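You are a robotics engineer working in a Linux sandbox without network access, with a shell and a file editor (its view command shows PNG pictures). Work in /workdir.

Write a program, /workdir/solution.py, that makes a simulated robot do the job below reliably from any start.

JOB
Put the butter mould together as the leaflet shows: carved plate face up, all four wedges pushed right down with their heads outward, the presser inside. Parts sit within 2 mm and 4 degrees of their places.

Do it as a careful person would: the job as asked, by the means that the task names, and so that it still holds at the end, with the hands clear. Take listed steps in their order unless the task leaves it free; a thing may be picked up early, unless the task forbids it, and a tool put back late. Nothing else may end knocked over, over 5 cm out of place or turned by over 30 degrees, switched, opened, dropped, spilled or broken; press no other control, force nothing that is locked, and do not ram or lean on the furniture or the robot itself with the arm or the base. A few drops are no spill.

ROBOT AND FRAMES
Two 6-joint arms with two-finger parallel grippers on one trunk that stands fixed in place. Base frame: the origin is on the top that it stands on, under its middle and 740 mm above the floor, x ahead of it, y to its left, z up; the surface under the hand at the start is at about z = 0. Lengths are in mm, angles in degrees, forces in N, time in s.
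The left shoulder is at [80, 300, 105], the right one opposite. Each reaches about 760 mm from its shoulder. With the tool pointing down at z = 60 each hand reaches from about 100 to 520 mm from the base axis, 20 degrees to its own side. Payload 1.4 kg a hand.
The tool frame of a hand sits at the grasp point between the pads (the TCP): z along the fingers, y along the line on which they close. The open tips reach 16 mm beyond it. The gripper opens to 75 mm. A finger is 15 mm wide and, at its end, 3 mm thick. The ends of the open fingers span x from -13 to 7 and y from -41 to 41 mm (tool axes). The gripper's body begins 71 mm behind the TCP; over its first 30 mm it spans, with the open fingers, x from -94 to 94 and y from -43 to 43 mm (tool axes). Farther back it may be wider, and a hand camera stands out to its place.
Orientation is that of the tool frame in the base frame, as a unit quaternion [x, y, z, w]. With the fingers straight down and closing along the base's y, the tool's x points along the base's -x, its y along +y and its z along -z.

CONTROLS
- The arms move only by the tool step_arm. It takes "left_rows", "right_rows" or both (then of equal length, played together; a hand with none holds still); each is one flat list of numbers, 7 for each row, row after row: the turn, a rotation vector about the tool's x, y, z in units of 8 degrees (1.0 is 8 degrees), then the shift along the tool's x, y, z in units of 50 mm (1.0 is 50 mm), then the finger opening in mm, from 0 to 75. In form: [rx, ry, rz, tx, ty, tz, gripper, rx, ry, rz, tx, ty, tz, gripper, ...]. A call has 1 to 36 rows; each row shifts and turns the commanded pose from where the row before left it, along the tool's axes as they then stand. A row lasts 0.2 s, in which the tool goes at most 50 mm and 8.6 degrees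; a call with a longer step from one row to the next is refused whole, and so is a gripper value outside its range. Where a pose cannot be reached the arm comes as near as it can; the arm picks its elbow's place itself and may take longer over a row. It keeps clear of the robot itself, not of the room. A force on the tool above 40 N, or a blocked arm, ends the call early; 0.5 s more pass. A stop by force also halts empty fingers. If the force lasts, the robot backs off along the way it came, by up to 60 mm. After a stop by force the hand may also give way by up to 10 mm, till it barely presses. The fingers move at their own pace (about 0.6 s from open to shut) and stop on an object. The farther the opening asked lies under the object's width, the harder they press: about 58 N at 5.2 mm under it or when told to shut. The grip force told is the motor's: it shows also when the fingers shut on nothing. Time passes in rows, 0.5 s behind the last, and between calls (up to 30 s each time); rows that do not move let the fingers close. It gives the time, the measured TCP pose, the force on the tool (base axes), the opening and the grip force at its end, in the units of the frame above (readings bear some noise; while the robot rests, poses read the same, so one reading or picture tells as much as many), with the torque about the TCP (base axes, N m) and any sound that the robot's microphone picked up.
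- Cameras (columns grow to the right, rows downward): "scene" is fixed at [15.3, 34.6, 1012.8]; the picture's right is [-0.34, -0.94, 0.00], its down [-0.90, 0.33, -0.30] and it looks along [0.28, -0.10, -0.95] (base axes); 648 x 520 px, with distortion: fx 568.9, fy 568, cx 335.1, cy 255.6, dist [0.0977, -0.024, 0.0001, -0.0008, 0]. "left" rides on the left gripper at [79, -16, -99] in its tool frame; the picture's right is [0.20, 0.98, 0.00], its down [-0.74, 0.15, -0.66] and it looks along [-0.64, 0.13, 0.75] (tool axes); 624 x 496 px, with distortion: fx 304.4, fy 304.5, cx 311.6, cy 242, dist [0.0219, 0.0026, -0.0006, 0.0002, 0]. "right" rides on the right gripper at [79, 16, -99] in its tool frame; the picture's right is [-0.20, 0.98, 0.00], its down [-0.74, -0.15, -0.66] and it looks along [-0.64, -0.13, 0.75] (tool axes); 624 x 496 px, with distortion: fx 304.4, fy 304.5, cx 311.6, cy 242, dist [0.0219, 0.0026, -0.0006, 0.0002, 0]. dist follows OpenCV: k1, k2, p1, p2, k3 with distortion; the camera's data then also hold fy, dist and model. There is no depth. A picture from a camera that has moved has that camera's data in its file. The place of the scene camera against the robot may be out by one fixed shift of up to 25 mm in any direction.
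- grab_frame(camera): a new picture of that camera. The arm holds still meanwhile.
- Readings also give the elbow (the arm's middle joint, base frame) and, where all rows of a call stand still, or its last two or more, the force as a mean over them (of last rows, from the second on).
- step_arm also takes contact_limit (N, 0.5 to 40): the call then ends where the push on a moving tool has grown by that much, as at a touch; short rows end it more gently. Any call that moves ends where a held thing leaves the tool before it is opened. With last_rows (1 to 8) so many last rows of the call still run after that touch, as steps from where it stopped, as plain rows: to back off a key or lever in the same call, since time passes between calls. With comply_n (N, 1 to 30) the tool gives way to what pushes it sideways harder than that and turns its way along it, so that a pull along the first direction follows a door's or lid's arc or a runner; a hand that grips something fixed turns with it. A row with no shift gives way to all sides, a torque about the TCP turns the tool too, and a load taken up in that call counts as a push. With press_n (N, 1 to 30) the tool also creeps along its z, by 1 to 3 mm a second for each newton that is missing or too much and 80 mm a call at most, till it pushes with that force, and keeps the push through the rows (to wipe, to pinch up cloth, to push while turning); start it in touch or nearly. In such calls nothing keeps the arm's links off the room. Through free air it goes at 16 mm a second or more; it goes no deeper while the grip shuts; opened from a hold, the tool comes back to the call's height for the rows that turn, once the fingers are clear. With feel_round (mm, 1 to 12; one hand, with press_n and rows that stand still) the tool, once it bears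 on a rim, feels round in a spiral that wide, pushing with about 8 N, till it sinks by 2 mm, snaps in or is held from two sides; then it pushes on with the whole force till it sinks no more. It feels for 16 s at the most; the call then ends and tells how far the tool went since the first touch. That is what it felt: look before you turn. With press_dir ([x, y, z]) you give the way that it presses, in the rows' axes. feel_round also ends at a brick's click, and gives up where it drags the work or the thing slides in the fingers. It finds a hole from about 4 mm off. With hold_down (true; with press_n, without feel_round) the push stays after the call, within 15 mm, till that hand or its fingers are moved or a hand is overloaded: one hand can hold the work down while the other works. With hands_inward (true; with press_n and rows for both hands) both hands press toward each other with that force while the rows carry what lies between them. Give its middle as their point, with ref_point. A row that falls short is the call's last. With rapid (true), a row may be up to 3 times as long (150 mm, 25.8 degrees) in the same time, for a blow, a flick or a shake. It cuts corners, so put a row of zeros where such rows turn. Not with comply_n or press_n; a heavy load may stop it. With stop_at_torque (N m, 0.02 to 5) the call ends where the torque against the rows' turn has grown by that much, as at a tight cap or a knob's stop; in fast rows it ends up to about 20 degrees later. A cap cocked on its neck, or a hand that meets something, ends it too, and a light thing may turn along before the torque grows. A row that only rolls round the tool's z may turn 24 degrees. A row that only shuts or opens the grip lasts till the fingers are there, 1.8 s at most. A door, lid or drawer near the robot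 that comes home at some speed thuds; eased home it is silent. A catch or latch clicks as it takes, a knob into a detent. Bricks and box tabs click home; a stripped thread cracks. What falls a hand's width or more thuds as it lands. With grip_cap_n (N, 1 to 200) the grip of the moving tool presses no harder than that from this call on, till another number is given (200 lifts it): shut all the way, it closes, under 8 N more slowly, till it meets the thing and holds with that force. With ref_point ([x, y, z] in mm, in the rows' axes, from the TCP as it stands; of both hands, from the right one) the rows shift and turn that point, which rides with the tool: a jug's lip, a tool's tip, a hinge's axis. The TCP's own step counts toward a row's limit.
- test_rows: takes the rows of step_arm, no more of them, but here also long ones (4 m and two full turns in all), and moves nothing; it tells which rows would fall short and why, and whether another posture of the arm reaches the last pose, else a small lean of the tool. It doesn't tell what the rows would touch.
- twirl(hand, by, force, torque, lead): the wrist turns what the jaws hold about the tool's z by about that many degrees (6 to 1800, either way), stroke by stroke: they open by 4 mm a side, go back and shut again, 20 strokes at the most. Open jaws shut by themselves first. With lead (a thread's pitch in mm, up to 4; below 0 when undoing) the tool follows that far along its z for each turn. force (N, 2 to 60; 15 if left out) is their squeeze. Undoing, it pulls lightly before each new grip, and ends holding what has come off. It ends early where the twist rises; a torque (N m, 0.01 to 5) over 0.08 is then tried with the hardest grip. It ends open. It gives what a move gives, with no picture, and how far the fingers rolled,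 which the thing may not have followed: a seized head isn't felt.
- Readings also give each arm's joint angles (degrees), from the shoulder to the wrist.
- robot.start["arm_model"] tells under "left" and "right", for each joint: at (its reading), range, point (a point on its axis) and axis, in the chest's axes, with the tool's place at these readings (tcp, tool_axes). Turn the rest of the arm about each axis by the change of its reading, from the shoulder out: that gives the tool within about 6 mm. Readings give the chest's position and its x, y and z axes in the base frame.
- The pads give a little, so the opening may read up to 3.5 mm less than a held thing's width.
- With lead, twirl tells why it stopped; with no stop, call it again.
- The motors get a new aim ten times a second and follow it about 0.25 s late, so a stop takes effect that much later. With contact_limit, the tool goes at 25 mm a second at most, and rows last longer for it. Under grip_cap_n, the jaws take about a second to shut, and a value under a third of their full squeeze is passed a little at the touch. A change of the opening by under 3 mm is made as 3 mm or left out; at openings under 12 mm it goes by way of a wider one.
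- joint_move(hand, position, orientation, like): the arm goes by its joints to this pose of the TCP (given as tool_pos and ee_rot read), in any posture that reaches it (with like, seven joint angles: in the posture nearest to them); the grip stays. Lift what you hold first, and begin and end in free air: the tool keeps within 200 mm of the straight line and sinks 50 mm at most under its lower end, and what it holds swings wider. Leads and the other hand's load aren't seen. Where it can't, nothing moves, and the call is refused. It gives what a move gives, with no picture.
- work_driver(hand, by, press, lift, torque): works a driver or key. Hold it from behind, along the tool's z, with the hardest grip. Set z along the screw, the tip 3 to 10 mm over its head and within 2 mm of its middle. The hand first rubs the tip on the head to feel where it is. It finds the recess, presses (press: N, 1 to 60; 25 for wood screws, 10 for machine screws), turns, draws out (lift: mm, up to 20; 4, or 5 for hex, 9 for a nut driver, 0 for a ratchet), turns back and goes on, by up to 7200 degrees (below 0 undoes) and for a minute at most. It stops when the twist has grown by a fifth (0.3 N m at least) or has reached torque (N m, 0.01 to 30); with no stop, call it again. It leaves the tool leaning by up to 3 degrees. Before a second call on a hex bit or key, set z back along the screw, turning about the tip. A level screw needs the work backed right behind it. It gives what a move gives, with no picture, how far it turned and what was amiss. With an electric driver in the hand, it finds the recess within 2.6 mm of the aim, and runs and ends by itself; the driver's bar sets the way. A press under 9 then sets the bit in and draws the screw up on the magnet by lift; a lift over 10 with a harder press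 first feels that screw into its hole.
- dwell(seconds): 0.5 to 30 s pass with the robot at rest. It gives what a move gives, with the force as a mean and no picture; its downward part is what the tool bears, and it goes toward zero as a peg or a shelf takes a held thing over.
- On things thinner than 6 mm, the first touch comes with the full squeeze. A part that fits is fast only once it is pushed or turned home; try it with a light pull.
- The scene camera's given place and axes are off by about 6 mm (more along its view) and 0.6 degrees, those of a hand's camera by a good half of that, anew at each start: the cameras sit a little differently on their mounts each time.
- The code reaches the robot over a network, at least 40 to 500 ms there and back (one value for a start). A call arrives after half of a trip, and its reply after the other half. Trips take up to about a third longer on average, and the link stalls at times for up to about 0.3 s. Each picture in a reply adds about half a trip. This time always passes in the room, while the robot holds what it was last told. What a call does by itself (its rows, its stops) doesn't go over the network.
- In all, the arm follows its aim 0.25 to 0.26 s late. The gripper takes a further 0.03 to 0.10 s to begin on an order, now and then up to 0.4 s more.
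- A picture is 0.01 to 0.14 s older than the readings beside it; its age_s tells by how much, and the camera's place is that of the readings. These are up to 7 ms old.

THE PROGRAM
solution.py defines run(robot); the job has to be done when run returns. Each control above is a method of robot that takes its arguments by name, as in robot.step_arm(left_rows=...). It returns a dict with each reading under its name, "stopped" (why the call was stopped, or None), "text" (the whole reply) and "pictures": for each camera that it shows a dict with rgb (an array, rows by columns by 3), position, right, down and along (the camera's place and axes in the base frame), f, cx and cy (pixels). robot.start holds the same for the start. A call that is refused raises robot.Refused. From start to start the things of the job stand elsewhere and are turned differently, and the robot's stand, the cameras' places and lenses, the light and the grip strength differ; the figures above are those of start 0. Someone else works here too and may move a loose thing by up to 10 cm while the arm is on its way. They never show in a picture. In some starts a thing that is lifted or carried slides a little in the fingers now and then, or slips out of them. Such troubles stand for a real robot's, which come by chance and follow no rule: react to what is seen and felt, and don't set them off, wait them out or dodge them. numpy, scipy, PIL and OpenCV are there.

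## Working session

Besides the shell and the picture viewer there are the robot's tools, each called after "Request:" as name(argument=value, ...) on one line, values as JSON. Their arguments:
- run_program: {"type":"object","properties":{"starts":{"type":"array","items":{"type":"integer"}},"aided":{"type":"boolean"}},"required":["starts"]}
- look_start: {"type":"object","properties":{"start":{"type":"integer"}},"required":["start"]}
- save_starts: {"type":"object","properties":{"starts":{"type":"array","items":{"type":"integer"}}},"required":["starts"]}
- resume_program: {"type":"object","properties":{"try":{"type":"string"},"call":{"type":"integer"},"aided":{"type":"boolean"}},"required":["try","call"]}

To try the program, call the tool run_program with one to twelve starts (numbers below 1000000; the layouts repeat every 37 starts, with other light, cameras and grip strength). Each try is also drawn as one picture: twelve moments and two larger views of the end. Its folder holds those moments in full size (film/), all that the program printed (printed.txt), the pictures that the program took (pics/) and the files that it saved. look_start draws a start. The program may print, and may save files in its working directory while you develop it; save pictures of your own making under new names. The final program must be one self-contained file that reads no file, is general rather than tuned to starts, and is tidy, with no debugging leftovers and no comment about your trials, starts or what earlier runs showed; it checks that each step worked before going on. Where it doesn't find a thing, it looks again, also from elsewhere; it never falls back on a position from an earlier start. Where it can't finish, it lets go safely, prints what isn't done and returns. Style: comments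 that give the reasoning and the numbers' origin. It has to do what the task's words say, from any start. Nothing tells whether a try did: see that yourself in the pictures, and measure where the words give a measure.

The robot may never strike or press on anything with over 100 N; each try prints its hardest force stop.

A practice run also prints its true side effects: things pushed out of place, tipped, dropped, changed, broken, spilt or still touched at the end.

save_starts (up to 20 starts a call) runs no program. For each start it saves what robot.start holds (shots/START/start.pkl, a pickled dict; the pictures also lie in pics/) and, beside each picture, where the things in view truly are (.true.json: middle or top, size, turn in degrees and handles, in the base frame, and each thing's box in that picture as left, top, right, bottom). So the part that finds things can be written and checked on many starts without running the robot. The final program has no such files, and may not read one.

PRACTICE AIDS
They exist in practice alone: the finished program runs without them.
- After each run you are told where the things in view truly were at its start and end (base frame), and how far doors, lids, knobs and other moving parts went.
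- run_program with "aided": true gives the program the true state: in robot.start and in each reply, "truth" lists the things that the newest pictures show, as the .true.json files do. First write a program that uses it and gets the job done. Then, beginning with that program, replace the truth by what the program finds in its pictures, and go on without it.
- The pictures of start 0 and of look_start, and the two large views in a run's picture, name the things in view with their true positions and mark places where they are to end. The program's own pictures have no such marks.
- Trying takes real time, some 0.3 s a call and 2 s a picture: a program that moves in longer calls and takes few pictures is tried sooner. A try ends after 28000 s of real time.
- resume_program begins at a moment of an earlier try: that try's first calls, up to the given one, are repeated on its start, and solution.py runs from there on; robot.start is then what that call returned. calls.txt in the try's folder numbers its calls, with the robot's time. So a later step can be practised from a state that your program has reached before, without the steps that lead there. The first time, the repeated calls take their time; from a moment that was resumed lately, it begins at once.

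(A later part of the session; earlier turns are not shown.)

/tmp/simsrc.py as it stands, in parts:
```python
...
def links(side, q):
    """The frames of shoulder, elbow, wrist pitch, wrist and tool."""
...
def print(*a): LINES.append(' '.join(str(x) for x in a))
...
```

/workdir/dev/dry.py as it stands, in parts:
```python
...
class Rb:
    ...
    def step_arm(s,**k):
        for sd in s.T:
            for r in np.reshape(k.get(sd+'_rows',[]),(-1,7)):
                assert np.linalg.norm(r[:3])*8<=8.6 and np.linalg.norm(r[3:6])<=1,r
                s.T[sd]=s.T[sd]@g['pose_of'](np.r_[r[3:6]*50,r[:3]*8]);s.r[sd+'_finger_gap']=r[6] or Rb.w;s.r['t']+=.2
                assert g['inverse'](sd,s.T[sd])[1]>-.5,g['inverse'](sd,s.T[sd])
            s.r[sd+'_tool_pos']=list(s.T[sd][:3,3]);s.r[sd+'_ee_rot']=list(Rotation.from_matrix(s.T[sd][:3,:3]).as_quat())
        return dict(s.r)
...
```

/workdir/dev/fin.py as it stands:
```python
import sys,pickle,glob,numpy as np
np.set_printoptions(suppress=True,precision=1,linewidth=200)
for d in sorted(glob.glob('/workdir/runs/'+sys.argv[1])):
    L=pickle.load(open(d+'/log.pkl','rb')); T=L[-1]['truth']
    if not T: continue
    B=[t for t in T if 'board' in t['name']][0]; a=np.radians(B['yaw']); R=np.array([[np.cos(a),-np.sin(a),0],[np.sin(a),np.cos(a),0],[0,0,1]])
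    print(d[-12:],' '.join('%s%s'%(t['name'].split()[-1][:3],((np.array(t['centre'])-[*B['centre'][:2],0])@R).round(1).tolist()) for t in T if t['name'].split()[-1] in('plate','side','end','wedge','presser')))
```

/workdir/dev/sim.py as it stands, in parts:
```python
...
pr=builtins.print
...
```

```bash
cd /workdir; python3 dev/fin.py "029_*"; for s in 1 38 1000 1074; do echo == $s; grep -v "^ " runs/029_start$s/debug.txt | grep -v "^PLAN push" | cut -c1-130; done
```

```text
s/029_start1 pla[0.0, 0.0, 22.0] sid[-0.9, 37.1, 46.0] end[-77.4, -0.1, 54.0] wed[-95.3, 36.2, 57.0] wed[-95.6, -37.2, 57.0] sid[-0.2, -36.2, 46.0] end[77.4, 0.1, 54.0] wed[94.3, -36.3, 57.0] wed[94.6, 37.1, 57.0] pre[0.1, -1.0, 69.0]
29_start1000 pla[0.0, 0.0, 22.0] sid[0.1, 37.2, 46.0] end[-77.4, -0.1, 54.0] wed[-95.3, 36.2, 57.0] wed[-94.6, -37.1, 57.0] sid[-0.2, -36.2, 46.0] end[77.4, 0.1, 54.0] wed[94.6, 37.1, 57.0] wed[95.3, -36.2, 57.0] pre[-1.0, -0.1, 69.0]
29_start1074 pla[-0.1, 1.0, 22.0] sid[0.2, 36.2, 46.0] end[-77.3, -1.1, 54.0] wed[-95.3, 36.2, 57.0] wed[-94.6, -37.1, 57.0] sid[0.8, -36.1, 46.0] end[78.4, 0.2, 54.0] wed[95.6, 37.2, 57.0] wed[95.3, -36.2, 57.0] pre[0.1, -1.0, 69.0]
/029_start38 pla[0.0, 0.0, 22.0] sid[-0.8, 36.1, 46.0] end[-77.4, -0.1, 54.0] wed[-95.3, 36.2, 57.0] wed[-95.6, -37.2, 57.0] sid[-0.2, -36.2, 46.0] end[77.5, -0.9, 54.0] wed[94.7, 36.1, 57.0] wed[94.4, -37.3, 57.0] pre[0.0, 0.0, 69.0]
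== 1
FORGET c8 t27 presser [215.51 174.06   0.  ]
PLAN c21 t73 plate left lean 5  width 56 from [223.4 -32.9   0. ] to board [ 0.  0. 16.] cost 1.8
PICK c52 t128 side left width 15 [-65.44   0.    65.54   0.   115.     0.  ] lean 65 from [767.29 144.52   8.03] cost 7.3
HANDOVER c63 t150 side to right width 15 [  15.     -0.     60.   -175.73    0.     38.96] at [372.47 -13.58 159.84  47.35 -15.64 
PLAN c78 t187 side right lean 25  width 15 from [363.27  -9.23 143.34] to board [  0.  -36.5  11. ] cost 1.8
PLAN c94 t216 side left lean 20  width 15 from [435.01  62.58   5.96] to board [  0.  -36.5  11. ] cost 2.6
rub side 4 z 6.1
PICK c122 t272 side left width 15 [-65.44   0.    65.54   0.   115.     0.  ] lean 65 from [774.05 101.87   8.05] cost 30.4
HANDOVER c133 t296 side to right width 15 [  15.     -0.     60.   -166.3     0.     68.88] at [380.78  -4.99 221.33  47.91 -34.24
PLAN c148 t334 side right lean 45  width 15 from [373.9   -0.9  206.71] to board [ 0.  36.5 11. ] cost 2.6
rub side 4 z 3.3
PICK c168 t369 end left width 14 [-63.13   0.    63.3    0.   113.     0.  ] lean 67 from [781.24  52.96   8.07] cost 9.9
HANDOVER c179 t396 end to right width 14 [   5.     -0.     66.   -177.27    0.     31.26] at [374.34 -12.52 157.75  47.35 -15.64 
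PLAN c194 t434 end right lean 21  width 14 from [367.19  -9.18 153.6 ] to board [77.  0. 16.] cost 1.4
PICK c216 t476 end right width 14 [-65.89   0.    64.47   0.   113.     0.  ] lean 67 from [781.74   1.42   8.13] cost 10.9
HANDOVER c226 t497 end to left width 14 [   5.     -0.     66.   -178.46    0.     23.49] at [395.74  20.16 211.37 -62.62 -27.88  
PLAN c241 t535 end left lean 15  width 14 from [387.14  19.13 201.28] to board [-77.   0.  16.] cost 0.7
PLAN c261 t572 wedge right lean 30  width 7 from [ 314.56 -151.89    5.88] to board [ 85.  -36.5  20.4] cost 3.3
PLAN c286 t618 wedge right lean 40  width 7 from [ 279.6  -166.15    6.  ] to board [85.  36.5 20.4] cost 6.4
PLAN c314 t668 block right lean 5  width 44 from [ 256.37 -176.79    0.  ] to table [310. -80.   0.] cost 1.7
PLAN c335 t712 wedge left lean 20  width 7 from [296.8  -31.68   5.81] to board [-85.  -36.5  20.4] cost 4.2
PLAN c364 t765 wedge left lean 45  width 20 from [307.97 -69.51   5.95] to board [-85.   36.5  20.4] cost 6.9
PLAN c441 t896 presser left lean 30  width 28 from [224.45 176.43   0.  ] to board [ 0.  0. 27.] cost 3.8
PLAN c478 t964 block right lean 5  width 44 from [311.71 -80.93   0.  ] to table [ 255.93 -176.73    0.  ] cost 1.8
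INSPECTED c511 t1053 [-0.46  0.95 27.18]
END c512 t1059 real 1130
== 38
PLAN c16 t57 plate left lean 5  width 56 from [223.44 -34.26   0.  ] to board [ 0.  0. 16.] cost 1.8
PICK c43 t107 side left width 15 [-65.44   0.    65.54   0.   115.     0.  ] lean 65 from [767.13 145.72   7.98] cost 103.3
HANDOVER c54 t133 side to right width 15 [  15.     -0.     60.   -173.87    0.     46.59] at [317.49 -46.26 135.79  36.02 -28.22 
PLAN c69 t172 side right lean 30  width 15 from [313.44 -38.64 120.  ] to board [  0.  -36.5  11. ] cost 1.0
rub side 4 z 4.3
PICK c87 t205 side left width 15 [-65.44   0.    65.54   0.   115.     0.  ] lean 65 from [773.79 102.61   8.12] cost 104.1
HANDOVER c98 t235 side to right width 15 [  15.     -0.     60.   -166.3     0.     68.88] at [272.71 -48.85 159.92  33.21 -13.89 
PLAN c113 t273 side right lean 46  width 15 from [268.58 -42.58 144.04] to board [ 0.  36.5 11. ] cost 2.0
rub side 4 z 5.1
rub side 7 z 6.0
PICK c132 t312 end left width 14 [-63.13   0.    63.3    0.   113.     0.  ] lean 67 from [780.54  53.52   8.12] cost 11.2
HANDOVER c143 t341 end to right width 14 [   5.     -0.     66.   -177.27    0.     31.26] at [339.58 -47.26 310.56  61.65 -29.56 
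SETBACK c148 t360 stopped in row 5 (right hand): the arm was blocked (forearm on something outside); the commanded pose is now the
HANDOVER c151 t364 end to right width 14 [   5.     -0.     66.   -177.27    0.     31.26] at [339.58 -47.26 310.56  61.65 -29.56 
SETBACK c156 t380 stopped in row 5 (right hand): the arm was blocked (forearm on something outside); the commanded pose is now the
HANDOVER c171 t422 end to right width 14 [   5.     -0.     66.   -175.73    0.     38.96] at [339.58 -47.26 310.56  61.65 -29.56 
SETBACK c176 t442 stopped in row 7 (right hand): the arm was blocked (forearm on something outside); the commanded pose is now the
HANDOVER c179 t445 end to right width 14 [   5.     -0.     66.   -175.73    0.     38.96] at [339.58 -47.26 310.56  61.65 -29.56 
SETBACK c184 t462 stopped in row 7 (right hand): the arm was blocked (forearm on something outside); the commanded pose is now the
HANDOVER c199 t504 end to right width 14 [   5.     -0.     66.   -175.73    0.     38.96] at [339.58 -47.26 310.56  61.65 -29.56 
SETBACK c204 t526 stopped in row 7 (right hand): the arm was blocked (forearm on something outside); the commanded pose is now the
SETBACK c211 t544 left hand out of reach, approached as far as the arm can
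HANDOVER c214 t547 end to right width 14 [   5.     -0.     66.   -177.27    0.     31.26] at [339.58 -47.26 310.56  61.65 -29.56 
PLAN c229 t587 end right lean 20  width 14 from [343.03 -37.4  331.56] to board [77.  0. 16.] cost 1.4
PICK c251 t628 end right width 14 [-65.89   0.    64.47   0.   113.     0.  ] lean 67 from [781.01   2.2    8.2 ] cost 11.9
HANDOVER c261 t648 end to left width 14 [   5.     -0.     66.   -178.46    0.     23.49] at [351.01 -26.38 284.45 -72.56 -29.5   
PLAN c276 t687 end left lean 15  width 14 from [345.74 -22.9  271.89] to board [-77.   0.  16.] cost 0.7
PLAN c298 t728 wedge right lean 30  width 7 from [ 314.75 -151.41    5.92] to board [ 85.  -36.5  20.4] cost 3.3
PLAN c323 t774 wedge right lean 40  width 7 from [ 280.07 -167.1     5.97] to board [85.  36.5 20.4] cost 6.4
PLAN c351 t824 block right lean 5  width 44 from [ 256.33 -177.69    0.  ] to table [310. -80.   0.] cost 1.7
PLAN c372 t869 wedge left lean 30  width 7 from [307.07 -67.21   5.84] to board [-85.  -36.5  20.4] cost 4.2
PLAN c399 t919 wedge left lean 45  width 20 from [297.96 -31.49   5.85] to board [-85.   36.5  20.4] cost 6.8
PLAN c479 t1054 presser left lean 30  width 28 from [224.06 176.84   0.  ] to board [ 0.  0. 27.] cost 3.8
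PLAN c515 t1118 block right lean 5  width 44 from [311.45 -79.31   0.  ] to table [ 255.98 -177.5     0.  ] cost 1.7
INSPECTED c548 t1207 [ 0.33  0.41 27.18]
END c549 t1212 real 1289
== 1000
PLAN c15 t47 plate left lean 5  width 56 from [223.38 -34.08   0.  ] to board [ 0.  0. 16.] cost 1.8
FORGET c26 t65 plate [232.3  -32.83 115.87]
SETBACK c26 t65 the plate has slipped out of the fingers
PLAN c32 t76 plate left lean 5  width 56 from [225.72 -33.47   0.  ] to board [ 0.  0. 16.] cost 1.8
FORGET c37 t88 plate [225.68 -33.43   0.  ]
SETBACK c37 t88 the plate is not where it was
PLAN c43 t105 plate left lean 10  width 56 from [227.75 -97.64   0.  ] to board [ 0.  0. 16.] cost 1.9
PICK c77 t171 side left width 15 [-65.44   0.    65.54   0.   115.     0.  ] lean 65 from [768.35 151.22   7.98] cost 7.4
HANDOVER c88 t192 side to right width 15 [  15.     -0.     60.   -175.73    0.     38.96] at [380.78  -4.99 221.33  47.91 -34.24 
PLAN c103 t227 side right lean 25  width 15 from [375.89  -1.32 203.  ] to board [  0.  -36.5  11. ] cost 1.7
PICK c121 t256 side left width 15 [-65.44   0.    65.54   0.   115.     0.  ] lean 65 from [773.66 101.97   8.11] cost 30.4
HANDOVER c132 t281 side to right width 15 [  15.     -0.     60.   -166.3     0.     68.88] at [380.78  -4.99 221.33  47.91 -34.24
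PLAN c147 t316 side right lean 44  width 15 from [376.06   0.12 207.9 ] to board [ 0.  36.5 11. ] cost 2.2
rub side 4 z 4.0
PICK c163 t343 end left width 14 [-63.13   0.    63.3    0.   113.     0.  ] lean 67 from [780.67  52.69   8.11] cost 9.9
HANDOVER c174 t369 end to right width 14 [   5.     -0.     66.   -177.27    0.     31.26] at [373.4   26.78 312.21  63.32 -30.78 
PLAN c189 t405 end right lean 20  width 14 from [368.94  26.11 301.25] to board [77.  0. 16.] cost 1.4
PICK c211 t443 end right width 14 [-65.89   0.    64.47   0.   113.     0.  ] lean 67 from [782.09   1.17   8.17] cost 11.5
HANDOVER c221 t462 end to left width 14 [   5.     -0.     66.   -178.46    0.     23.49] at [395.74  20.16 211.37 -62.62 -27.88  
PLAN c236 t498 end left lean 15  width 14 from [388.63  20.26 201.56] to board [-77.   0.  16.] cost 0.7
PLAN c256 t532 wedge right lean 30  width 7 from [ 314.79 -152.22    5.98] to board [ 85.  -36.5  20.4] cost 3.2
PLAN c285 t580 wedge right lean 40  width 7 from [ 279.5  -167.81    5.97] to board [85.  36.5 20.4] cost 6.3
PLAN c311 t622 block right lean 5  width 44 from [ 255.83 -178.48    0.  ] to table [310. -80.   0.] cost 1.7
PLAN c332 t662 wedge left lean 30  width 7 from [304.91 -67.85   5.93] to board [-85.  -36.5  20.4] cost 4.2
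PLAN c359 t707 wedge left lean 45  width 20 from [295.99 -31.86   5.92] to board [-85.   36.5  20.4] cost 6.8
PLAN c439 t830 presser left lean 30  width 28 from [224.31 175.99   0.  ] to board [ 0.  0. 27.] cost 3.7
PLAN c473 t888 block right lean 5  width 44 from [309.6  -79.38   0.  ] to table [ 255.41 -178.38    0.  ] cost 1.8
INSPECTED c506 t971 [ 0.57  0.   27.16]
END c507 t977 real 1069
== 1074
PLAN c52 t214 plate left lean 5  width 56 from [226.22 -32.36   0.  ] to board [ 0.  0. 16.] cost 1.8
PICK c82 t268 side left width 15 [-65.44   0.    65.54   0.   115.     0.  ] lean 65 from [768.19 148.4    7.97] cost 103.3
HANDOVER c93 t293 side to right width 15 [  15.     -0.     60.   -175.73    0.     38.96] at [337.13 -48.35 311.9   61.65 -29.56 
SETBACK c98 t313 stopped in row 6 (right hand): the arm was blocked (forearm on something outside); the commanded pose is now the 
HANDOVER c101 t316 side to right width 15 [  15.     -0.     60.   -175.73    0.     38.96] at [337.13 -48.35 311.9   61.65 -29.56
SETBACK c106 t332 stopped in row 6 (right hand): the arm was blocked (forearm on something outside); the commanded pose is now the
HANDOVER c121 t374 side to right width 15 [  15.     -0.     60.   -173.87    0.     46.59] at [326.94 -53.59 191.99  42.88 -27.5 
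SETBACK c126 t396 stopped in row 7 (right hand): the arm was blocked (forearm on something outside); the commanded pose is now the
HANDOVER c129 t400 side to right width 15 [  15.     -0.     60.   -173.87    0.     46.59] at [326.94 -53.59 191.99  42.88 -27.5 
SETBACK c134 t417 stopped in row 7 (right hand): the arm was blocked (forearm on something outside); the commanded pose is now the
SETBACK c138 t426 left hand out of reach, approached as far as the arm can
HANDOVER c141 t429 side to right width 15 [  15.     -0.     60.   -173.87    0.     46.59] at [326.94 -53.59 191.99  42.88 -27.5 
PLAN c156 t468 side right lean 30  width 15 from [341.71 -48.6  193.14] to board [  0.  -36.5  11. ] cost 1.0
PICK c175 t501 side left width 15 [-65.44   0.    65.54   0.   115.     0.  ] lean 65 from [775.21 101.86   8.08] cost 104.3
HANDOVER c186 t531 side to right width 15 [  15.     -0.     60.   -166.3     0.     68.88] at [272.71 -48.85 159.92  33.21 -13.89
PLAN c201 t568 side right lean 45  width 15 from [266.64 -37.19 136.03] to board [ 0.  36.5 11. ] cost 2.1
PICK c219 t597 end left width 14 [-63.13   0.    63.3    0.   113.     0.  ] lean 67 from [782.06  51.99   8.03] cost 11.4
FORGET c229 t624 end [781.53  51.9    8.02]
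SETBACK c229 t624 the fingers missed the end
LAID c241 t662 end rack [781.  52.  46.] tilt 0
PICK c241 t662 end left width 14 [-63.13   0.    63.3    0.   113.     0.  ] lean 67 from [780.84  51.71   8.46] cost 18.5
FORGET c251 t701 end [780.42  52.18   7.79]
SETBACK c251 t701 the fingers missed the end
LAID c263 t739 end rack [781.  52.  46.] tilt 0
PICK c273 t794 end left width 14 [-63.13   0.    63.3    0.   113.     0.  ] lean 67 from [780.19  51.72   8.44] cost 27.2
FORGET c282 t815 end [780.08  51.96   8.37]
SETBACK c282 t815 the fingers missed the end
LAID c295 t857 end rack [782.  52.  46.] tilt 0
PICK c306 t912 end left width 14 [  63.13   -0.     63.3  -150.1     0.     99.35] lean 67 from [781.63  51.49   8.36] cost 35.3
HANDOVER c316 t936 end to right width 14 [ -5.   0.  66.   0. 160.   0.] at [310.86 -36.72 176.36 -26.71 -51.52  74.87] cost 3.2
PLAN c331 t975 end right lean 20  width 14 from [303.72 -22.54 155.31] to board [77.  0. 16.] cost 1.5
PICK c353 t1016 end right width 14 [-65.89   0.    64.47   0.   113.     0.  ] lean 67 from [784.58  -0.54   8.15] cost 110.6
HANDOVER c363 t1035 end to left width 14 [   5.     -0.     66.   -179.32    0.     15.69] at [332.78 -17.39 232.94 -71.43 -24.04 
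PLAN c378 t1074 end left lean 7  width 14 from [330.32 -21.02 227.47] to board [-77.   0.  16.] cost 1.6
SETBACK c397 t1112 the end does not find the tenons
PLAN c401 t1119 end left lean 7  width 14 from [503.36 173.55 128.83] to board [-77.   0.  16.] cost 1.6
SETBACK c420 t1154 the end does not find the tenons
PLAN c433 t1191 end left lean 8  width 14 from [223.44 436.78 199.82] to board [-77.   0.  16.] cost 1.6
SETBACK c453 t1235 the end does not find the tenons
PLAN c479 t1300 end left lean 15  width 14 from [270.6  320.82   0.  ] to board [-77.   0.  16.] cost 1.7
PLAN c511 t1353 wedge right lean 30  width 7 from [ 315.02 -152.07    6.02] to board [ 85.  -36.5  20.4] cost 3.2
PLAN c538 t1400 wedge right lean 40  width 7 from [ 279.71 -168.05    5.99] to board [85.  36.5 20.4] cost 6.2
PLAN c564 t1445 block right lean 5  width 44 from [ 255.93 -178.63    0.  ] to table [310. -80.   0.] cost 1.7
PLAN c585 t1486 wedge left lean 30  width 7 from [307.35 -65.71   5.82] to board [-85.  -36.5  20.4] cost 4.2
rub wedge 4 z 37.2
PLAN c617 t1542 wedge left lean 45  width 20 from [297.34 -29.27   5.87] to board [-85.   36.5  20.4] cost 6.8
PLAN c693 t1669 presser left lean 30  width 28 from [224.33 176.8    0.  ] to board [ 0.  0. 27.] cost 3.8
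PLAN c731 t1738 block right lean 5  width 44 from [310.51 -75.99   0.  ] to table [ 255.58 -178.37    0.  ] cost 1.8
PLAN c764 t1828 presser left lean 20  width 28 from [471.39  57.47  27.29] to board [ 0.  0. 27.] cost 2.9
FORGET c794 t1909 side [506.22  52.38  11.04]
INSPECTED c794 t1909 [ 0.85  0.74 27.15]
LAID c805 t1966 side board [508.  52.  45.] tilt 2
INSPECTED c815 t2021 [ 0.92  0.66 27.22]
END c816 t2027 real 2027
```

```bash
cd /workdir; awk '/^PICK c219/,/^SETBACK c229/' runs/029_start1074/debug.txt | cut -c1-200;  awk '/^PICK c353/,/^SETBACK c420/' runs/029_start1074/debug.txt | cut -c1-200; cat > /tmp/l6.py <<'EOF'
import sys; sys.path.insert(0,'/workdir/dev')
from sim import *
for s,calls in ((38,(149,150,157,158,177,178)),(1074,(99,100,127,128))):
  M=pickle.load(open(f'runs/029_start{s}/moves.pkl','rb'))
  for m in M:
    if m['call'] in calls and m['side']=='right': pr(m['call'],m['side'],m['q0'].round(),[T[:3,3].round() for T in links(m['side'],m['q0'])[1:]],m['who'])
for m in M:
    if 220<=m['call']<=230 or 312<=m['call']<=316: pr(m['call'],m['side'],m['want'].round(1),(m['q']-m['want']).round(1),m['who'],m['force'])
EOF
python3 /tmp/l6.py
```

```text
PICK c219 t597 end left width 14 [-63.13   0.    63.3    0.   113.     0.  ] lean 67 from [782.06  51.99   8.03] cost 11.4
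  look 75 l call 222 (0.0s) 
  look 76 l call 224 (0.2s) end 41/0.90 end 77/0.96 rac 373/0.88
  look 77 l call 226 (0.2s) end 131/0.77 end 129/0.87 rac 529/0.78
FORGET c229 t624 end [781.53  51.9    8.02]
SETBACK c229 t624 the fingers missed the end
PICK c353 t1016 end right width 14 [-65.89   0.    64.47   0.   113.     0.  ] lean 67 from [784.58  -0.54   8.15] cost 110.6
  look 122 r call 355 (0.0s) 
  look 123 r call 357 (0.1s) end 51/0.94 rac 68/0.82
  look 124 r call 359 (0.1s) end 121/0.91 rac 289/0.81
  grasped gap 13.0 err [2.8  0.   1.65 0.   0.2  0.  ]
  look 125 r call 363 (0.4s) rac 335/0.82 | end 106/0.88 | REJ end 103/0.90 | REJ end 100/0.86
  lifted c363 t1035 err [ 2.73  0.05  1.54  0.38  0.31 -0.07]
HANDOVER c363 t1035 end to left width 14 [   5.     -0.     66.   -179.32    0.     15.69] at [332.78 -17.39 232.94 -71.43 -24.04  63.81] cost 2.2
  look 126 r call 366 (0.4s) boa 72/1.00 sid 91/0.84 sid 37/0.89 pre 219/0.98 | end 107/0.80 | REJ end 104/0.82 | REJ end 96/0.91
  look 127 l call 368 (0.6s) wed 74/0.86 wed 75/0.83 wed 76/0.63 wed 77/0.73 blo 173/0.92 | end 187/0.70 | REJ end 188/0.74 | REJ end 184/0.76
  look 128 l call 370 (0.6s) wed 76/0.82 wed 75/0.81 wed 76/0.68 wed 73/0.75 blo 170/0.91 | end 206/0.73 | REJ end 200/0.81 | REJ end 204/0.77
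  look 129 l call 372 (0.7s) wed 80/0.93 wed 81/0.83 wed 84/0.87 wed 83/0.88 blo 157/0.86 | end 223/0.76 | REJ end 221/0.81 | REJ end 220/0.79
  grasped gap 13.2 err [0.92 0.   0.84 0.   0.22 0.  ]
  look 130 l call 378 (0.5s) wed 79/0.65 wed 86/0.81 wed 85/0.84 wed 86/0.83 blo 139/0.98 | REJ end 147/0.69 | end 146/0.82 | REJ end 147/0.80
  handed c378 t1074 err [ 0.6  -0.08  3.28  0.39 -2.64 -0.  ]
PLAN c378 t1074 end left lean 7  width 14 from [330.32 -21.02 227.47] to board [-77.   0.  16.] cost 1.6
  look 131 l call 380 (0.6s) boa 212/0.72 pla 8/0.75 sid 232/0.70 sid 186/0.89 end 145/0.81 rac 320/0.82 | end 146/0.88 | REJ end 148/0.88 | REJ end 148/0.89
  sized up c380 t1081 317
  look 132 l call 382 (0.5s) boa 16/0.75 pla 48/0.90 sid 211/0.80 end 26/0.81 rac 484/0.87 | end 146/0.86 | REJ end 145/0.86 | REJ end 145/0.86
  look 133 l call 384 (0.5s) boa 27/0.93 pla 74/0.91 sid 152/0.86 sid 166/0.92 rac 172/0.87 | end 147/0.81 | REJ end 147/0.80 | REJ end 145/0.79
  look 134 l call 386 (0.4s) boa 51/0.94 pla 70/0.90 sid 146/0.95 sid 159/0.96 rac 85/0.94 | end 147/0.86 | REJ end 149/0.86 | REJ end 150/0.87
    steer [-44.79   3.78   5.72   0.89  -0.29   0.11]
  look 135 l call 388 (0.5s) boa 47/0.98 pla 69/0.91 sid 145/0.95 sid 161/0.93 rac 81/0.93 | end 147/0.90 | REJ end 149/0.91 | REJ end 149/0.91
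    steer [-44.5    5.33   4.93   0.8   -0.21   0.03]
  look 136 l call 390 (0.4s) boa 39/0.90 pla 71/0.93 sid 146/0.92 sid 161/0.93 rac 106/0.89 | end 147/0.86 | REJ end 147/0.88 | REJ end 147/0.88
    steer [-43.49   6.57   7.42   1.26  -0.28  -0.06]
  brought c390 t1101 [ 1.51  6.57  5.42  1.26 -0.28 -0.06] inhand [-0.01 -0.01  0.18 -0.11  0.03  0.02]
    slide_on [-43.49   6.57   7.42   1.26  -0.28  -0.06]
  look 137 l call 392 (0.4s) boa 42/0.98 pla 68/0.88 sid 147/0.96 sid 159/0.98 rac 97/0.92 | end 147/0.84 | REJ end 149/0.85 | REJ end 149/0.85
    push [-43.81   7.04   3.61   1.5   -0.18   0.  ]
  look 138 l call 395 (0.3s) boa 45/0.96 pla 67/0.91 sid 152/0.85 sid 152/0.92 rac 92/0.90 | end 128/0.88 | REJ end 130/0.88 | REJ end 129/0.88
    push [-40.75   5.54   9.78   1.25   2.02   0.16]
  look 139 l call 397 (0.5s) boa 49/0.98 pla 69/0.96 sid 153/0.88 sid 153/0.92 rac 97/0.92 | end 128/0.88 | REJ end 126/0.89 | REJ end 127/0.88
    push [-40.38   4.71   8.89   1.16   1.37   0.11]
SETBACK c397 t1112 the end does not find the tenons
PLAN c401 t1119 end left lean 7  width 14 from [503.36 173.55 128.83] to board [-77.   0.  16.] cost 1.6
  look 140 l call 403 (0.5s) boa 234/0.74 pla 13/0.62 sid 204/0.71 sid 162/0.93 end 142/0.80 rac 264/0.83 | end 146/0.87 | REJ end 146/0.89 | REJ end 146/0.88
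  sized up c403 t1123 328
  look 141 l call 405 (0.4s) boa 14/0.79 pla 52/0.90 sid 216/0.77 end 30/0.83 rac 479/0.90 | end 146/0.84 | REJ end 148/0.84 | REJ end 148/0.84
  look 142 l call 407 (0.5s) boa 31/0.94 pla 73/0.96 sid 149/0.95 sid 171/0.87 rac 174/0.87 | REJ end 147/0.63 | end 150/0.86 | REJ end 148/0.86
  look 143 l call 409 (0.5s) boa 36/0.94 pla 72/0.92 sid 151/0.94 sid 169/0.93 rac 151/0.87 | end 149/0.86 | REJ end 150/0.89 | REJ end 150/0.88
    steer [-45.93   4.84   7.05   1.21  -0.24   0.21]
  look 144 l call 411 (0.3s) boa 43/0.88 pla 73/0.97 sid 150/0.95 sid 172/0.92 rac 129/0.88 | end 149/0.84 | REJ end 148/0.85 | REJ end 148/0.84
    steer [-44.76   3.98   5.33   0.73  -0.2    0.05]
  look 145 l call 413 (0.4s) boa 46/0.98 pla 73/0.86 sid 151/0.96 sid 168/0.95 rac 119/0.90 | end 148/0.86 | REJ end 149/0.85 | REJ end 148/0.84
    steer [-42.99   3.91   4.55   1.01  -0.35  -0.42]
  brought c413 t1142 [ 2.01  3.91  2.55  1.01 -0.35 -0.42] inhand [ 1.09 -0.12  4.85 -0.24  0.49 -0.12]
    slide_on [-42.99   3.91   4.55   1.01  -0.35  -0.42]
  look 146 l call 415 (0.4s) boa 46/0.96 pla 70/0.94 sid 152/0.95 sid 167/0.95 rac 123/0.91 | end 151/0.89 | REJ end 150/0.89 | REJ end 150/0.89
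    push [-43.23   4.06   3.17   1.14  -0.24   0.15]
  look 147 l call 418 (0.4s) boa 41/0.90 pla 69/0.90 sid 155/0.86 sid 159/0.95 rac 136/0.92 | end 132/0.88 | REJ end 132/0.88 | REJ end 132/0.89
    push [-40.6    4.21   9.82   1.24   2.21   0.15]
  look 148 l call 420 (0.4s) boa 47/0.98 pla 71/0.92 sid 152/0.82 sid 158/0.95 rac 141/0.90 | end 131/0.85 | REJ end 129/0.88 | REJ end 129/0.88
    push [-39.88   3.29   9.62   1.26   1.03   0.32]
SETBACK c420 t1154 the end does not find the tenons
220 right [-40. -30.  95.  85.   0.   0.] [-1.   0.1  0.3 -0.9  1.2  1. ] cross park [ 0.   1.4 -1.2]
221 left [-24.6  54.7  38.6  15.6  22.2  21.4] [ 0.1  0.7 -3.6 -0.6 -0.5 -0.3] cross go_above [-2.5  0.9 -0.4]
223 left [-24.7  59.2  45.5  11.6  22.3  21. ] [ 0.1 -0.8 -2.2 -0.2  0.1  0. ] sink approach [ 2.2 -1.2  1.1]
225 left [-25.6  59.9  50.8   5.5  23.   21.5] [ 0.2 -0.2 -2.7  0.2  0.1 -0.3] sink approach [0.2 0.2 0.2]
227 left [-25.6  60.2  51.1   4.9  23.1  21.5] [ 0.1  0.1 -2.5  0.6 -0.1 -0.2] move approach [-0.8  1.2  0.2]
230 left [-24.8  54.6  39.7  13.4  22.1  21.4] [-0.4  0.3 -1.1 -0.5  0.2  0.1] recover g [ 0.   0.8 -0.7]
313 left [-25.5  60.5  50.6   4.8  23.1  21.6] [ 0.2 -0.3 -1.9  0.6 -0.2 -0.2] move approach [0.2 0.3 0.3]
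315 left [-24.9  59.   47.2   7.8  22.4  21.2] [-0.2  0.8 -0.7  0.8 -0.1 -0.1] move take [-0.5  0.6 -2.4]
```

```bash
cd /workdir; cat > /tmp/l7.py <<'EOF'
import sys; sys.path.insert(0,'/workdir/dev')
from sim import *
M=pickle.load(open(f'runs/029_start1074/moves.pkl','rb'))
for m in M:
    if (220<=m['call']<=228 or 380<=m['call']<=392 or 494<=m['call']<=504) and m['side']=='left': pr(m['call'],m['want'].round(0),'aim-q',(m['aim']-m['q']).round(1),'q-want',(m['q']-m['want']).round(1),m['settle'],m['who'],m['force'])
for d in sorted(glob.glob('runs/02[349]_*')):
    if not os.path.exists(d+'/moves.pkl'): continue
    M=pickle.load(open(d+'/moves.pkl','rb')); D=np.array([m['aim']-m['q'] for m in M if m['settle']])
    pr(d,np.abs(D).max(0).round(1),(np.abs(D)>2).sum(0))
EOF
python3 /tmp/l7.py
```

```text
221 [-25.  55.  39.  16.  22.  21.] aim-q [-1.1 -1.4  3.7 -0.8 -0.   1.7] q-want [ 0.1  0.7 -3.6 -0.6 -0.5 -0.3] True cross go_above [-2.5  0.9 -0.4]
223 [-25.  59.  45.  12.  22.  21.] aim-q [-1.1 -0.4  3.6 -0.9 -0.3  1.6] q-want [ 0.1 -0.8 -2.2 -0.2  0.1  0. ] False sink approach [ 2.2 -1.2  1.1]
225 [-26.  60.  51.   6.  23.  22.] aim-q [-1.2 -1.   4.1 -1.3 -0.3  1.9] q-want [ 0.2 -0.2 -2.7  0.2  0.1 -0.3] True sink approach [0.2 0.2 0.2]
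227 [-26.  60.  51.   5.  23.  22.] aim-q [-1.2 -1.1  4.4 -1.8 -0.1  2. ] q-want [ 0.1  0.1 -2.5  0.6 -0.1 -0.2] False move approach [-0.8  1.2  0.2]
381 [-16.  34.  43.  85.   1.   9.] aim-q [-1.  -1.3  3.4 -1.6 -1.   0.6] q-want [-0.2  1.4 -3.2  1.8  0.3  0.5] True cross go_above [-3.4 -0.2 -3.6]
383 [-16.  41.  55.  79.   1.   9.] aim-q [-1.2 -0.7  2.6 -1.1 -1.   0.7] q-want [ 0.2 -0.2 -1.1 -0.   0.1  0.1] True sink bring [-0.1  0.1 -0.5]
385 [-17.  41.  57.  77.   2.  10.] aim-q [-1.2 -0.6  2.6 -1.1 -1.   0.6] q-want [ 0.1 -0.1 -0.8  0.   0.   0.2] True move steer [-0.1  0.  -1.7]
387 [-17.  41.  57.  77.   2.  10.] aim-q [-1.2 -1.1  3.5 -1.4 -1.1  0.6] q-want [ 0.   0.5 -1.6  0.3  0.1  0. ] True move steer [ 0.1 -0.2 -0.5]
389 [-17.  41.  57.  77.   2.  10.] aim-q [-1.3 -1.2  3.7 -1.4 -1.   0.6] q-want [ 0.   0.2 -1.7  0.1 -0.   0. ] True move steer [-1.3 -0.3 -1.4]
391 [-17.  41.  58.  75.   2.  10.] aim-q [-1.2 -1.1  3.7 -1.4 -1.2  0.7] q-want [-0.1 -0.  -1.7  0.1  0.2 -0.1] False move push [-4.   1.2 -1.6]
494 [-17.  32.  71.  64.   4.  10.] aim-q [-1.3 -0.7  2.2 -1.  -0.9  0.9] q-want [ 0.3 -0.1 -0.6  0.5 -0.2 -0.4] True sink bring [-0.1  0.7 -1.1]
496 [-18.  32.  72.  63.   4.  10.] aim-q [-1.3 -0.7  2.2 -0.8 -1.   0.6] q-want [ 0.1 -0.  -0.3 -0.1  0.1  0.1] True move steer [ 1.1 -0.1 -1.1]
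498 [-18.  32.  72.  63.   4.  10.] aim-q [-1.3 -0.6  1.9 -0.7 -0.9  0.8] q-want [-0.  -0.1  0.  -0.1 -0.1 -0.1] True move steer [ 1.5 -0.8 -1.2]
500 [-18.  32.  73.  62.   4.  10.] aim-q [-1.4 -0.3  2.4 -0.9 -1.   0.9] q-want [ 0.1 -0.3 -0.4  0.2  0.1 -0.1] False move push [-2.2  0.8  1.2]
502 [-18.  32.  72.  63.   4.  10.] aim-q [-1.3 -0.5  2.2 -0.7 -0.8  0.9] q-want [ 0.1 -0.1 -0.3  0.  -0.1 -0.2] True move slide_on [-0.6  0.2 -0.8]
503 [-21.  34.  70.  64.   5.  13.] aim-q [-1.4 -0.3  1.6 -0.5 -1.1  1. ] q-want [ 0.1 -0.2  0.4 -0.2  0.3 -0.1] False move push [ 1.1 -1.2  0.1]
runs/023_start10 [0.4 1.3 2.5 1.5 0.4 0.6] [0 0 1 0 0 0]
runs/023_start11 [1.1 0.7 1.5 0.6 0.5 1.7] [0 0 0 0 0 0]
runs/023_start12 [0.8 1.  1.6 1.3 0.8 1.3] [0 0 0 0 0 0]
runs/023_start13 [1.4 0.8 2.2 1.1 1.1 1. ] [0 0 1 0 0 0]
runs/023_start14 [0.4 1.  2.  1.3 0.6 0.6] [0 0 1 0 0 0]
runs/023_start15 [0.5 0.6 1.  1.3 0.8 0.6] [0 0 0 0 0 0]
runs/023_start25 [0.3 0.6 1.4 1.1 0.6 0.3] [0 0 0 0 0 0]
runs/023_start26 [0.4 0.6 1.1 6.1 0.5 0.6] [0 0 0 1 0 0]
runs/023_start8 [0.4 0.8 1.5 0.9 0.7 0.4] [0 0 0 0 0 0]
runs/023_start9 [0.4 1.  1.4 0.9 0.4 0.5] [0 0 0 0 0 0]
runs/024_start16 [1.  0.6 1.  0.7 0.9 0.8] [0 0 0 0 0 0]
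runs/024_start18 [1.2 0.7 1.1 1.  0.5 0.9] [0 0 0 0 0 0]
runs/024_start2 [0.8 0.8 1.5 2.1 0.5 0.8] [0 0 0 1 0 0]
runs/024_start21 [2.7 0.9 1.1 1.1 1.9 2.5] [1 0 0 0 0 1]
runs/024_start23 [0.7 0.9 2.  1.1 0.7 0.7] [0 0 0 0 0 0]
runs/024_start28 [0.6 1.1 2.1 1.1 0.7 1. ] [0 0 4 0 0 0]
runs/024_start31 [0.8 1.2 2.  2.1 0.7 0.6] [0 0 1 1 0 0]
runs/024_start6 [0.4 0.8 1.7 1.2 0.6 0.4] [0 0 0 0 0 0]
runs/029_start1 [0.8 1.9 3.3 2.2 1.  0.8] [0 0 5 4 0 0]
runs/029_start1000 [1.4 1.  1.5 2.4 1.4 1.4] [0 0 0 2 0 0]
runs/029_start1074 [ 5.3  2.5  6.8 12.   1.7  2.8] [ 6  1 41 10  0  8]
runs/029_start38 [3.3 1.7 2.5 9.1 1.9 1.9] [4 0 2 4 0 0]
```

```bash
cd /workdir; cat > solution.py <<'EOF'
import numpy as np
def run(robot):
    def show(tag,r):
        print(tag,r['left_tool_pos'],r['left_joint angles'],r['stopped'],[k for k in r if 'reach' in k])
    def go(rows): return robot.step_arm(left_rows=[float(x) for x in np.ravel(rows)])
    show('start',robot.start)
    show('up',go([[0,0,0,0,0,-.3,75]]*2))
    show('base',go([[0,0,0,0,0,0,75]]*2))
    r=go([[0,0,0,0,0,-.5,75]]*6); show('far up',r); print(r['text'][:700])
    show('rest',go([[0,0,0,0,0,0,75]]*2))
    show('back 50',go([[0,0,0,0,0,.5,75]]*2))
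    r=go([[0,0,0,0,0,0,75]]*2); show('rest',r)
    for k in range(3):
        r=robot.joint_move(hand='left',position=[380.,300.,150.],orientation=[0.,1.,0.,0.],like=r['left_joint angles']); show('jm',r)
        r=go([[0,0,0,0,0,0,75]]*2); show('rest',r)
EOF
```

```text
(no output)
```

Request:
run_program(starts=[9], aided=true)

```text
start 9: the program ran to its end; ended at 13 s after 12 calls; force stops 0; side effects: none; picture: runs/030_start9/film.png
truly, at the start (base frame, mm): mould board middle [294.0, 143.0, 12.0], turned 26.0 degrees; carved plate middle [193.0, -85.0, 6.0], turned 152.0 degrees; mould side middle [236.0, 419.0, 43.0], turned -90.0 degrees; arched mould end middle [340.0, 419.0, 46.0], turned 0.0 degrees; wedge middle [417.0, -45.0, 43.0], turned -68.0 degrees; wedge middle [431.0, -80.0, 43.0], turned -68.0 degrees; mould side middle [288.0, 419.0, 43.0], turned -90.0 degrees; arched mould end middle [392.0, 419.0, 46.0], turned 0.0 degrees; wedge middle [445.0, -115.0, 43.0], turned -68.0 degrees; wedge middle [459.0, -150.0, 43.0], turned -68.0 degrees; butter presser middle [307.0, -282.0, 42.0], turned 155.0 degrees; drying rack middle [314.0, 419.0, 10.0], turned 0.0 degrees; wedge block middle [437.0, -94.0, 15.0], turned -68.0 degrees
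truly, at the end (base frame, mm): mould board middle [294.0, 143.0, 12.0], turned 26.0 degrees; carved plate middle [193.0, -85.0, 6.0], turned 152.0 degrees; mould side middle [236.0, 419.0, 43.0], turned -90.0 degrees; arched mould end middle [340.0, 419.0, 46.0], turned 0.0 degrees; wedge middle [417.0, -45.0, 43.0], turned -68.0 degrees; wedge middle [431.0, -80.0, 43.0], turned -68.0 degrees; mould side middle [288.0, 419.0, 43.0], turned -90.0 degrees; arched mould end middle [392.0, 419.0, 46.0], turned 0.0 degrees; wedge middle [445.0, -115.0, 43.0], turned -68.0 degrees; wedge middle [459.0, -150.0, 43.0], turned -68.0 degrees; butter presser middle [307.0, -282.0, 42.0], turned 155.0 degrees; drying rack middle [314.0, 419.0, 10.0], turned 0.0 degrees; butter mould leaflet middle [598.0, 233.0, 133.0], turned -101.0 degrees; wedge block middle [437.0, -94.0, 15.0], turned -68.0 degrees
start [207.6, 517.7, 119.2] [-48.4, 3.9, 0.0, 102.0, 74.1, 90.5, -48.4] None []
up [207.1, 517.3, 146.6] [-48.4, 3.9, 0.0, 95.7, 80.4, 90.5, -48.5] None []
base [207.2, 517.2, 147.0] [-48.4, 3.9, 0.0, 95.6, 80.5, 90.5, -48.4] None []
far up [208.0, 517.8, 179.2] [-48.3, 4.6, 0.0, 87.5, 87.4, 90.5, -48.4] None ['left hand out of reach, approached as far as the arm can']
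t: 3.1
left_tool_pos: [208.0, 517.8, 179.2]
left_ee_rot: [0.001, 1.0, 0.006, 0.0]
left_wrist_force: [-0.3, -0.8, 0.1]
left_torque: [0.03, -0.02, -0.05]
left_finger_gap: 74.9
left_grasp_force: 0.0
left_joint angles: [-48.3, 4.6, 0.0, 87.5, 87.4, 90.5, -48.4]
left_elbow: [86.8, 331.1, 368.0]
left hand out of reach, approached as far as the arm can: row 2 (row 2: joint 4 at its end (1 is at the shoulder); short by 19.0 mm and 0.0 degrees)
right_tool_pos: [396.4, -296.5, 122.2]
right_ee_rot: [0.0, 1.0, 0.002, -0.013]
right_wrist_force: [-0.5, -0.4, 0.9]
right_torque: [0.0, 0.02, 0.04]
right_finger_gap: 74.9
right_grasp_force: 0.0
right_joint angles: [0.4, 25.9, 0.0, 73.7, 82.0, 89.8, 0.5]
right_
rest [208.0, 517.7, 179.2] [-48.3, 4.6, 0.0, 87.5, 87.4, 90.5, -48.4] None []
back 50 [206.5, 518.2, 129.9] [-48.6, 3.5, 0.0, 99.9, 76.4, 90.5, -48.6] None []
rest [206.4, 517.7, 129.4] [-48.6, 3.5, 0.0, 100.0, 76.3, 90.5, -48.6] None []
jm [380.2, 301.5, 150.8] [-0.3, 20.7, 0.0, 74.1, 84.8, 90.0, 0.0] None []
rest [380.7, 300.1, 150.7] [0.0, 20.7, 0.0, 74.1, 84.7, 90.0, 0.0] None []
jm [380.7, 300.1, 150.7] [0.0, 20.7, 0.0, 74.1, 84.7, 90.0, 0.0] None []
rest [380.7, 300.1, 150.7] [0.0, 20.7, 0.0, 74.1, 84.7, 90.0, 0.0] None []
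jm [380.7, 300.1, 150.7] [0.0, 20.7, 0.0, 74.1, 84.7, 90.0, 0.0] None []
rest [380.7, 300.1, 150.7] [0.0, 20.7, 0.0, 74.1, 84.7, 90.0, 0.0] None []
```

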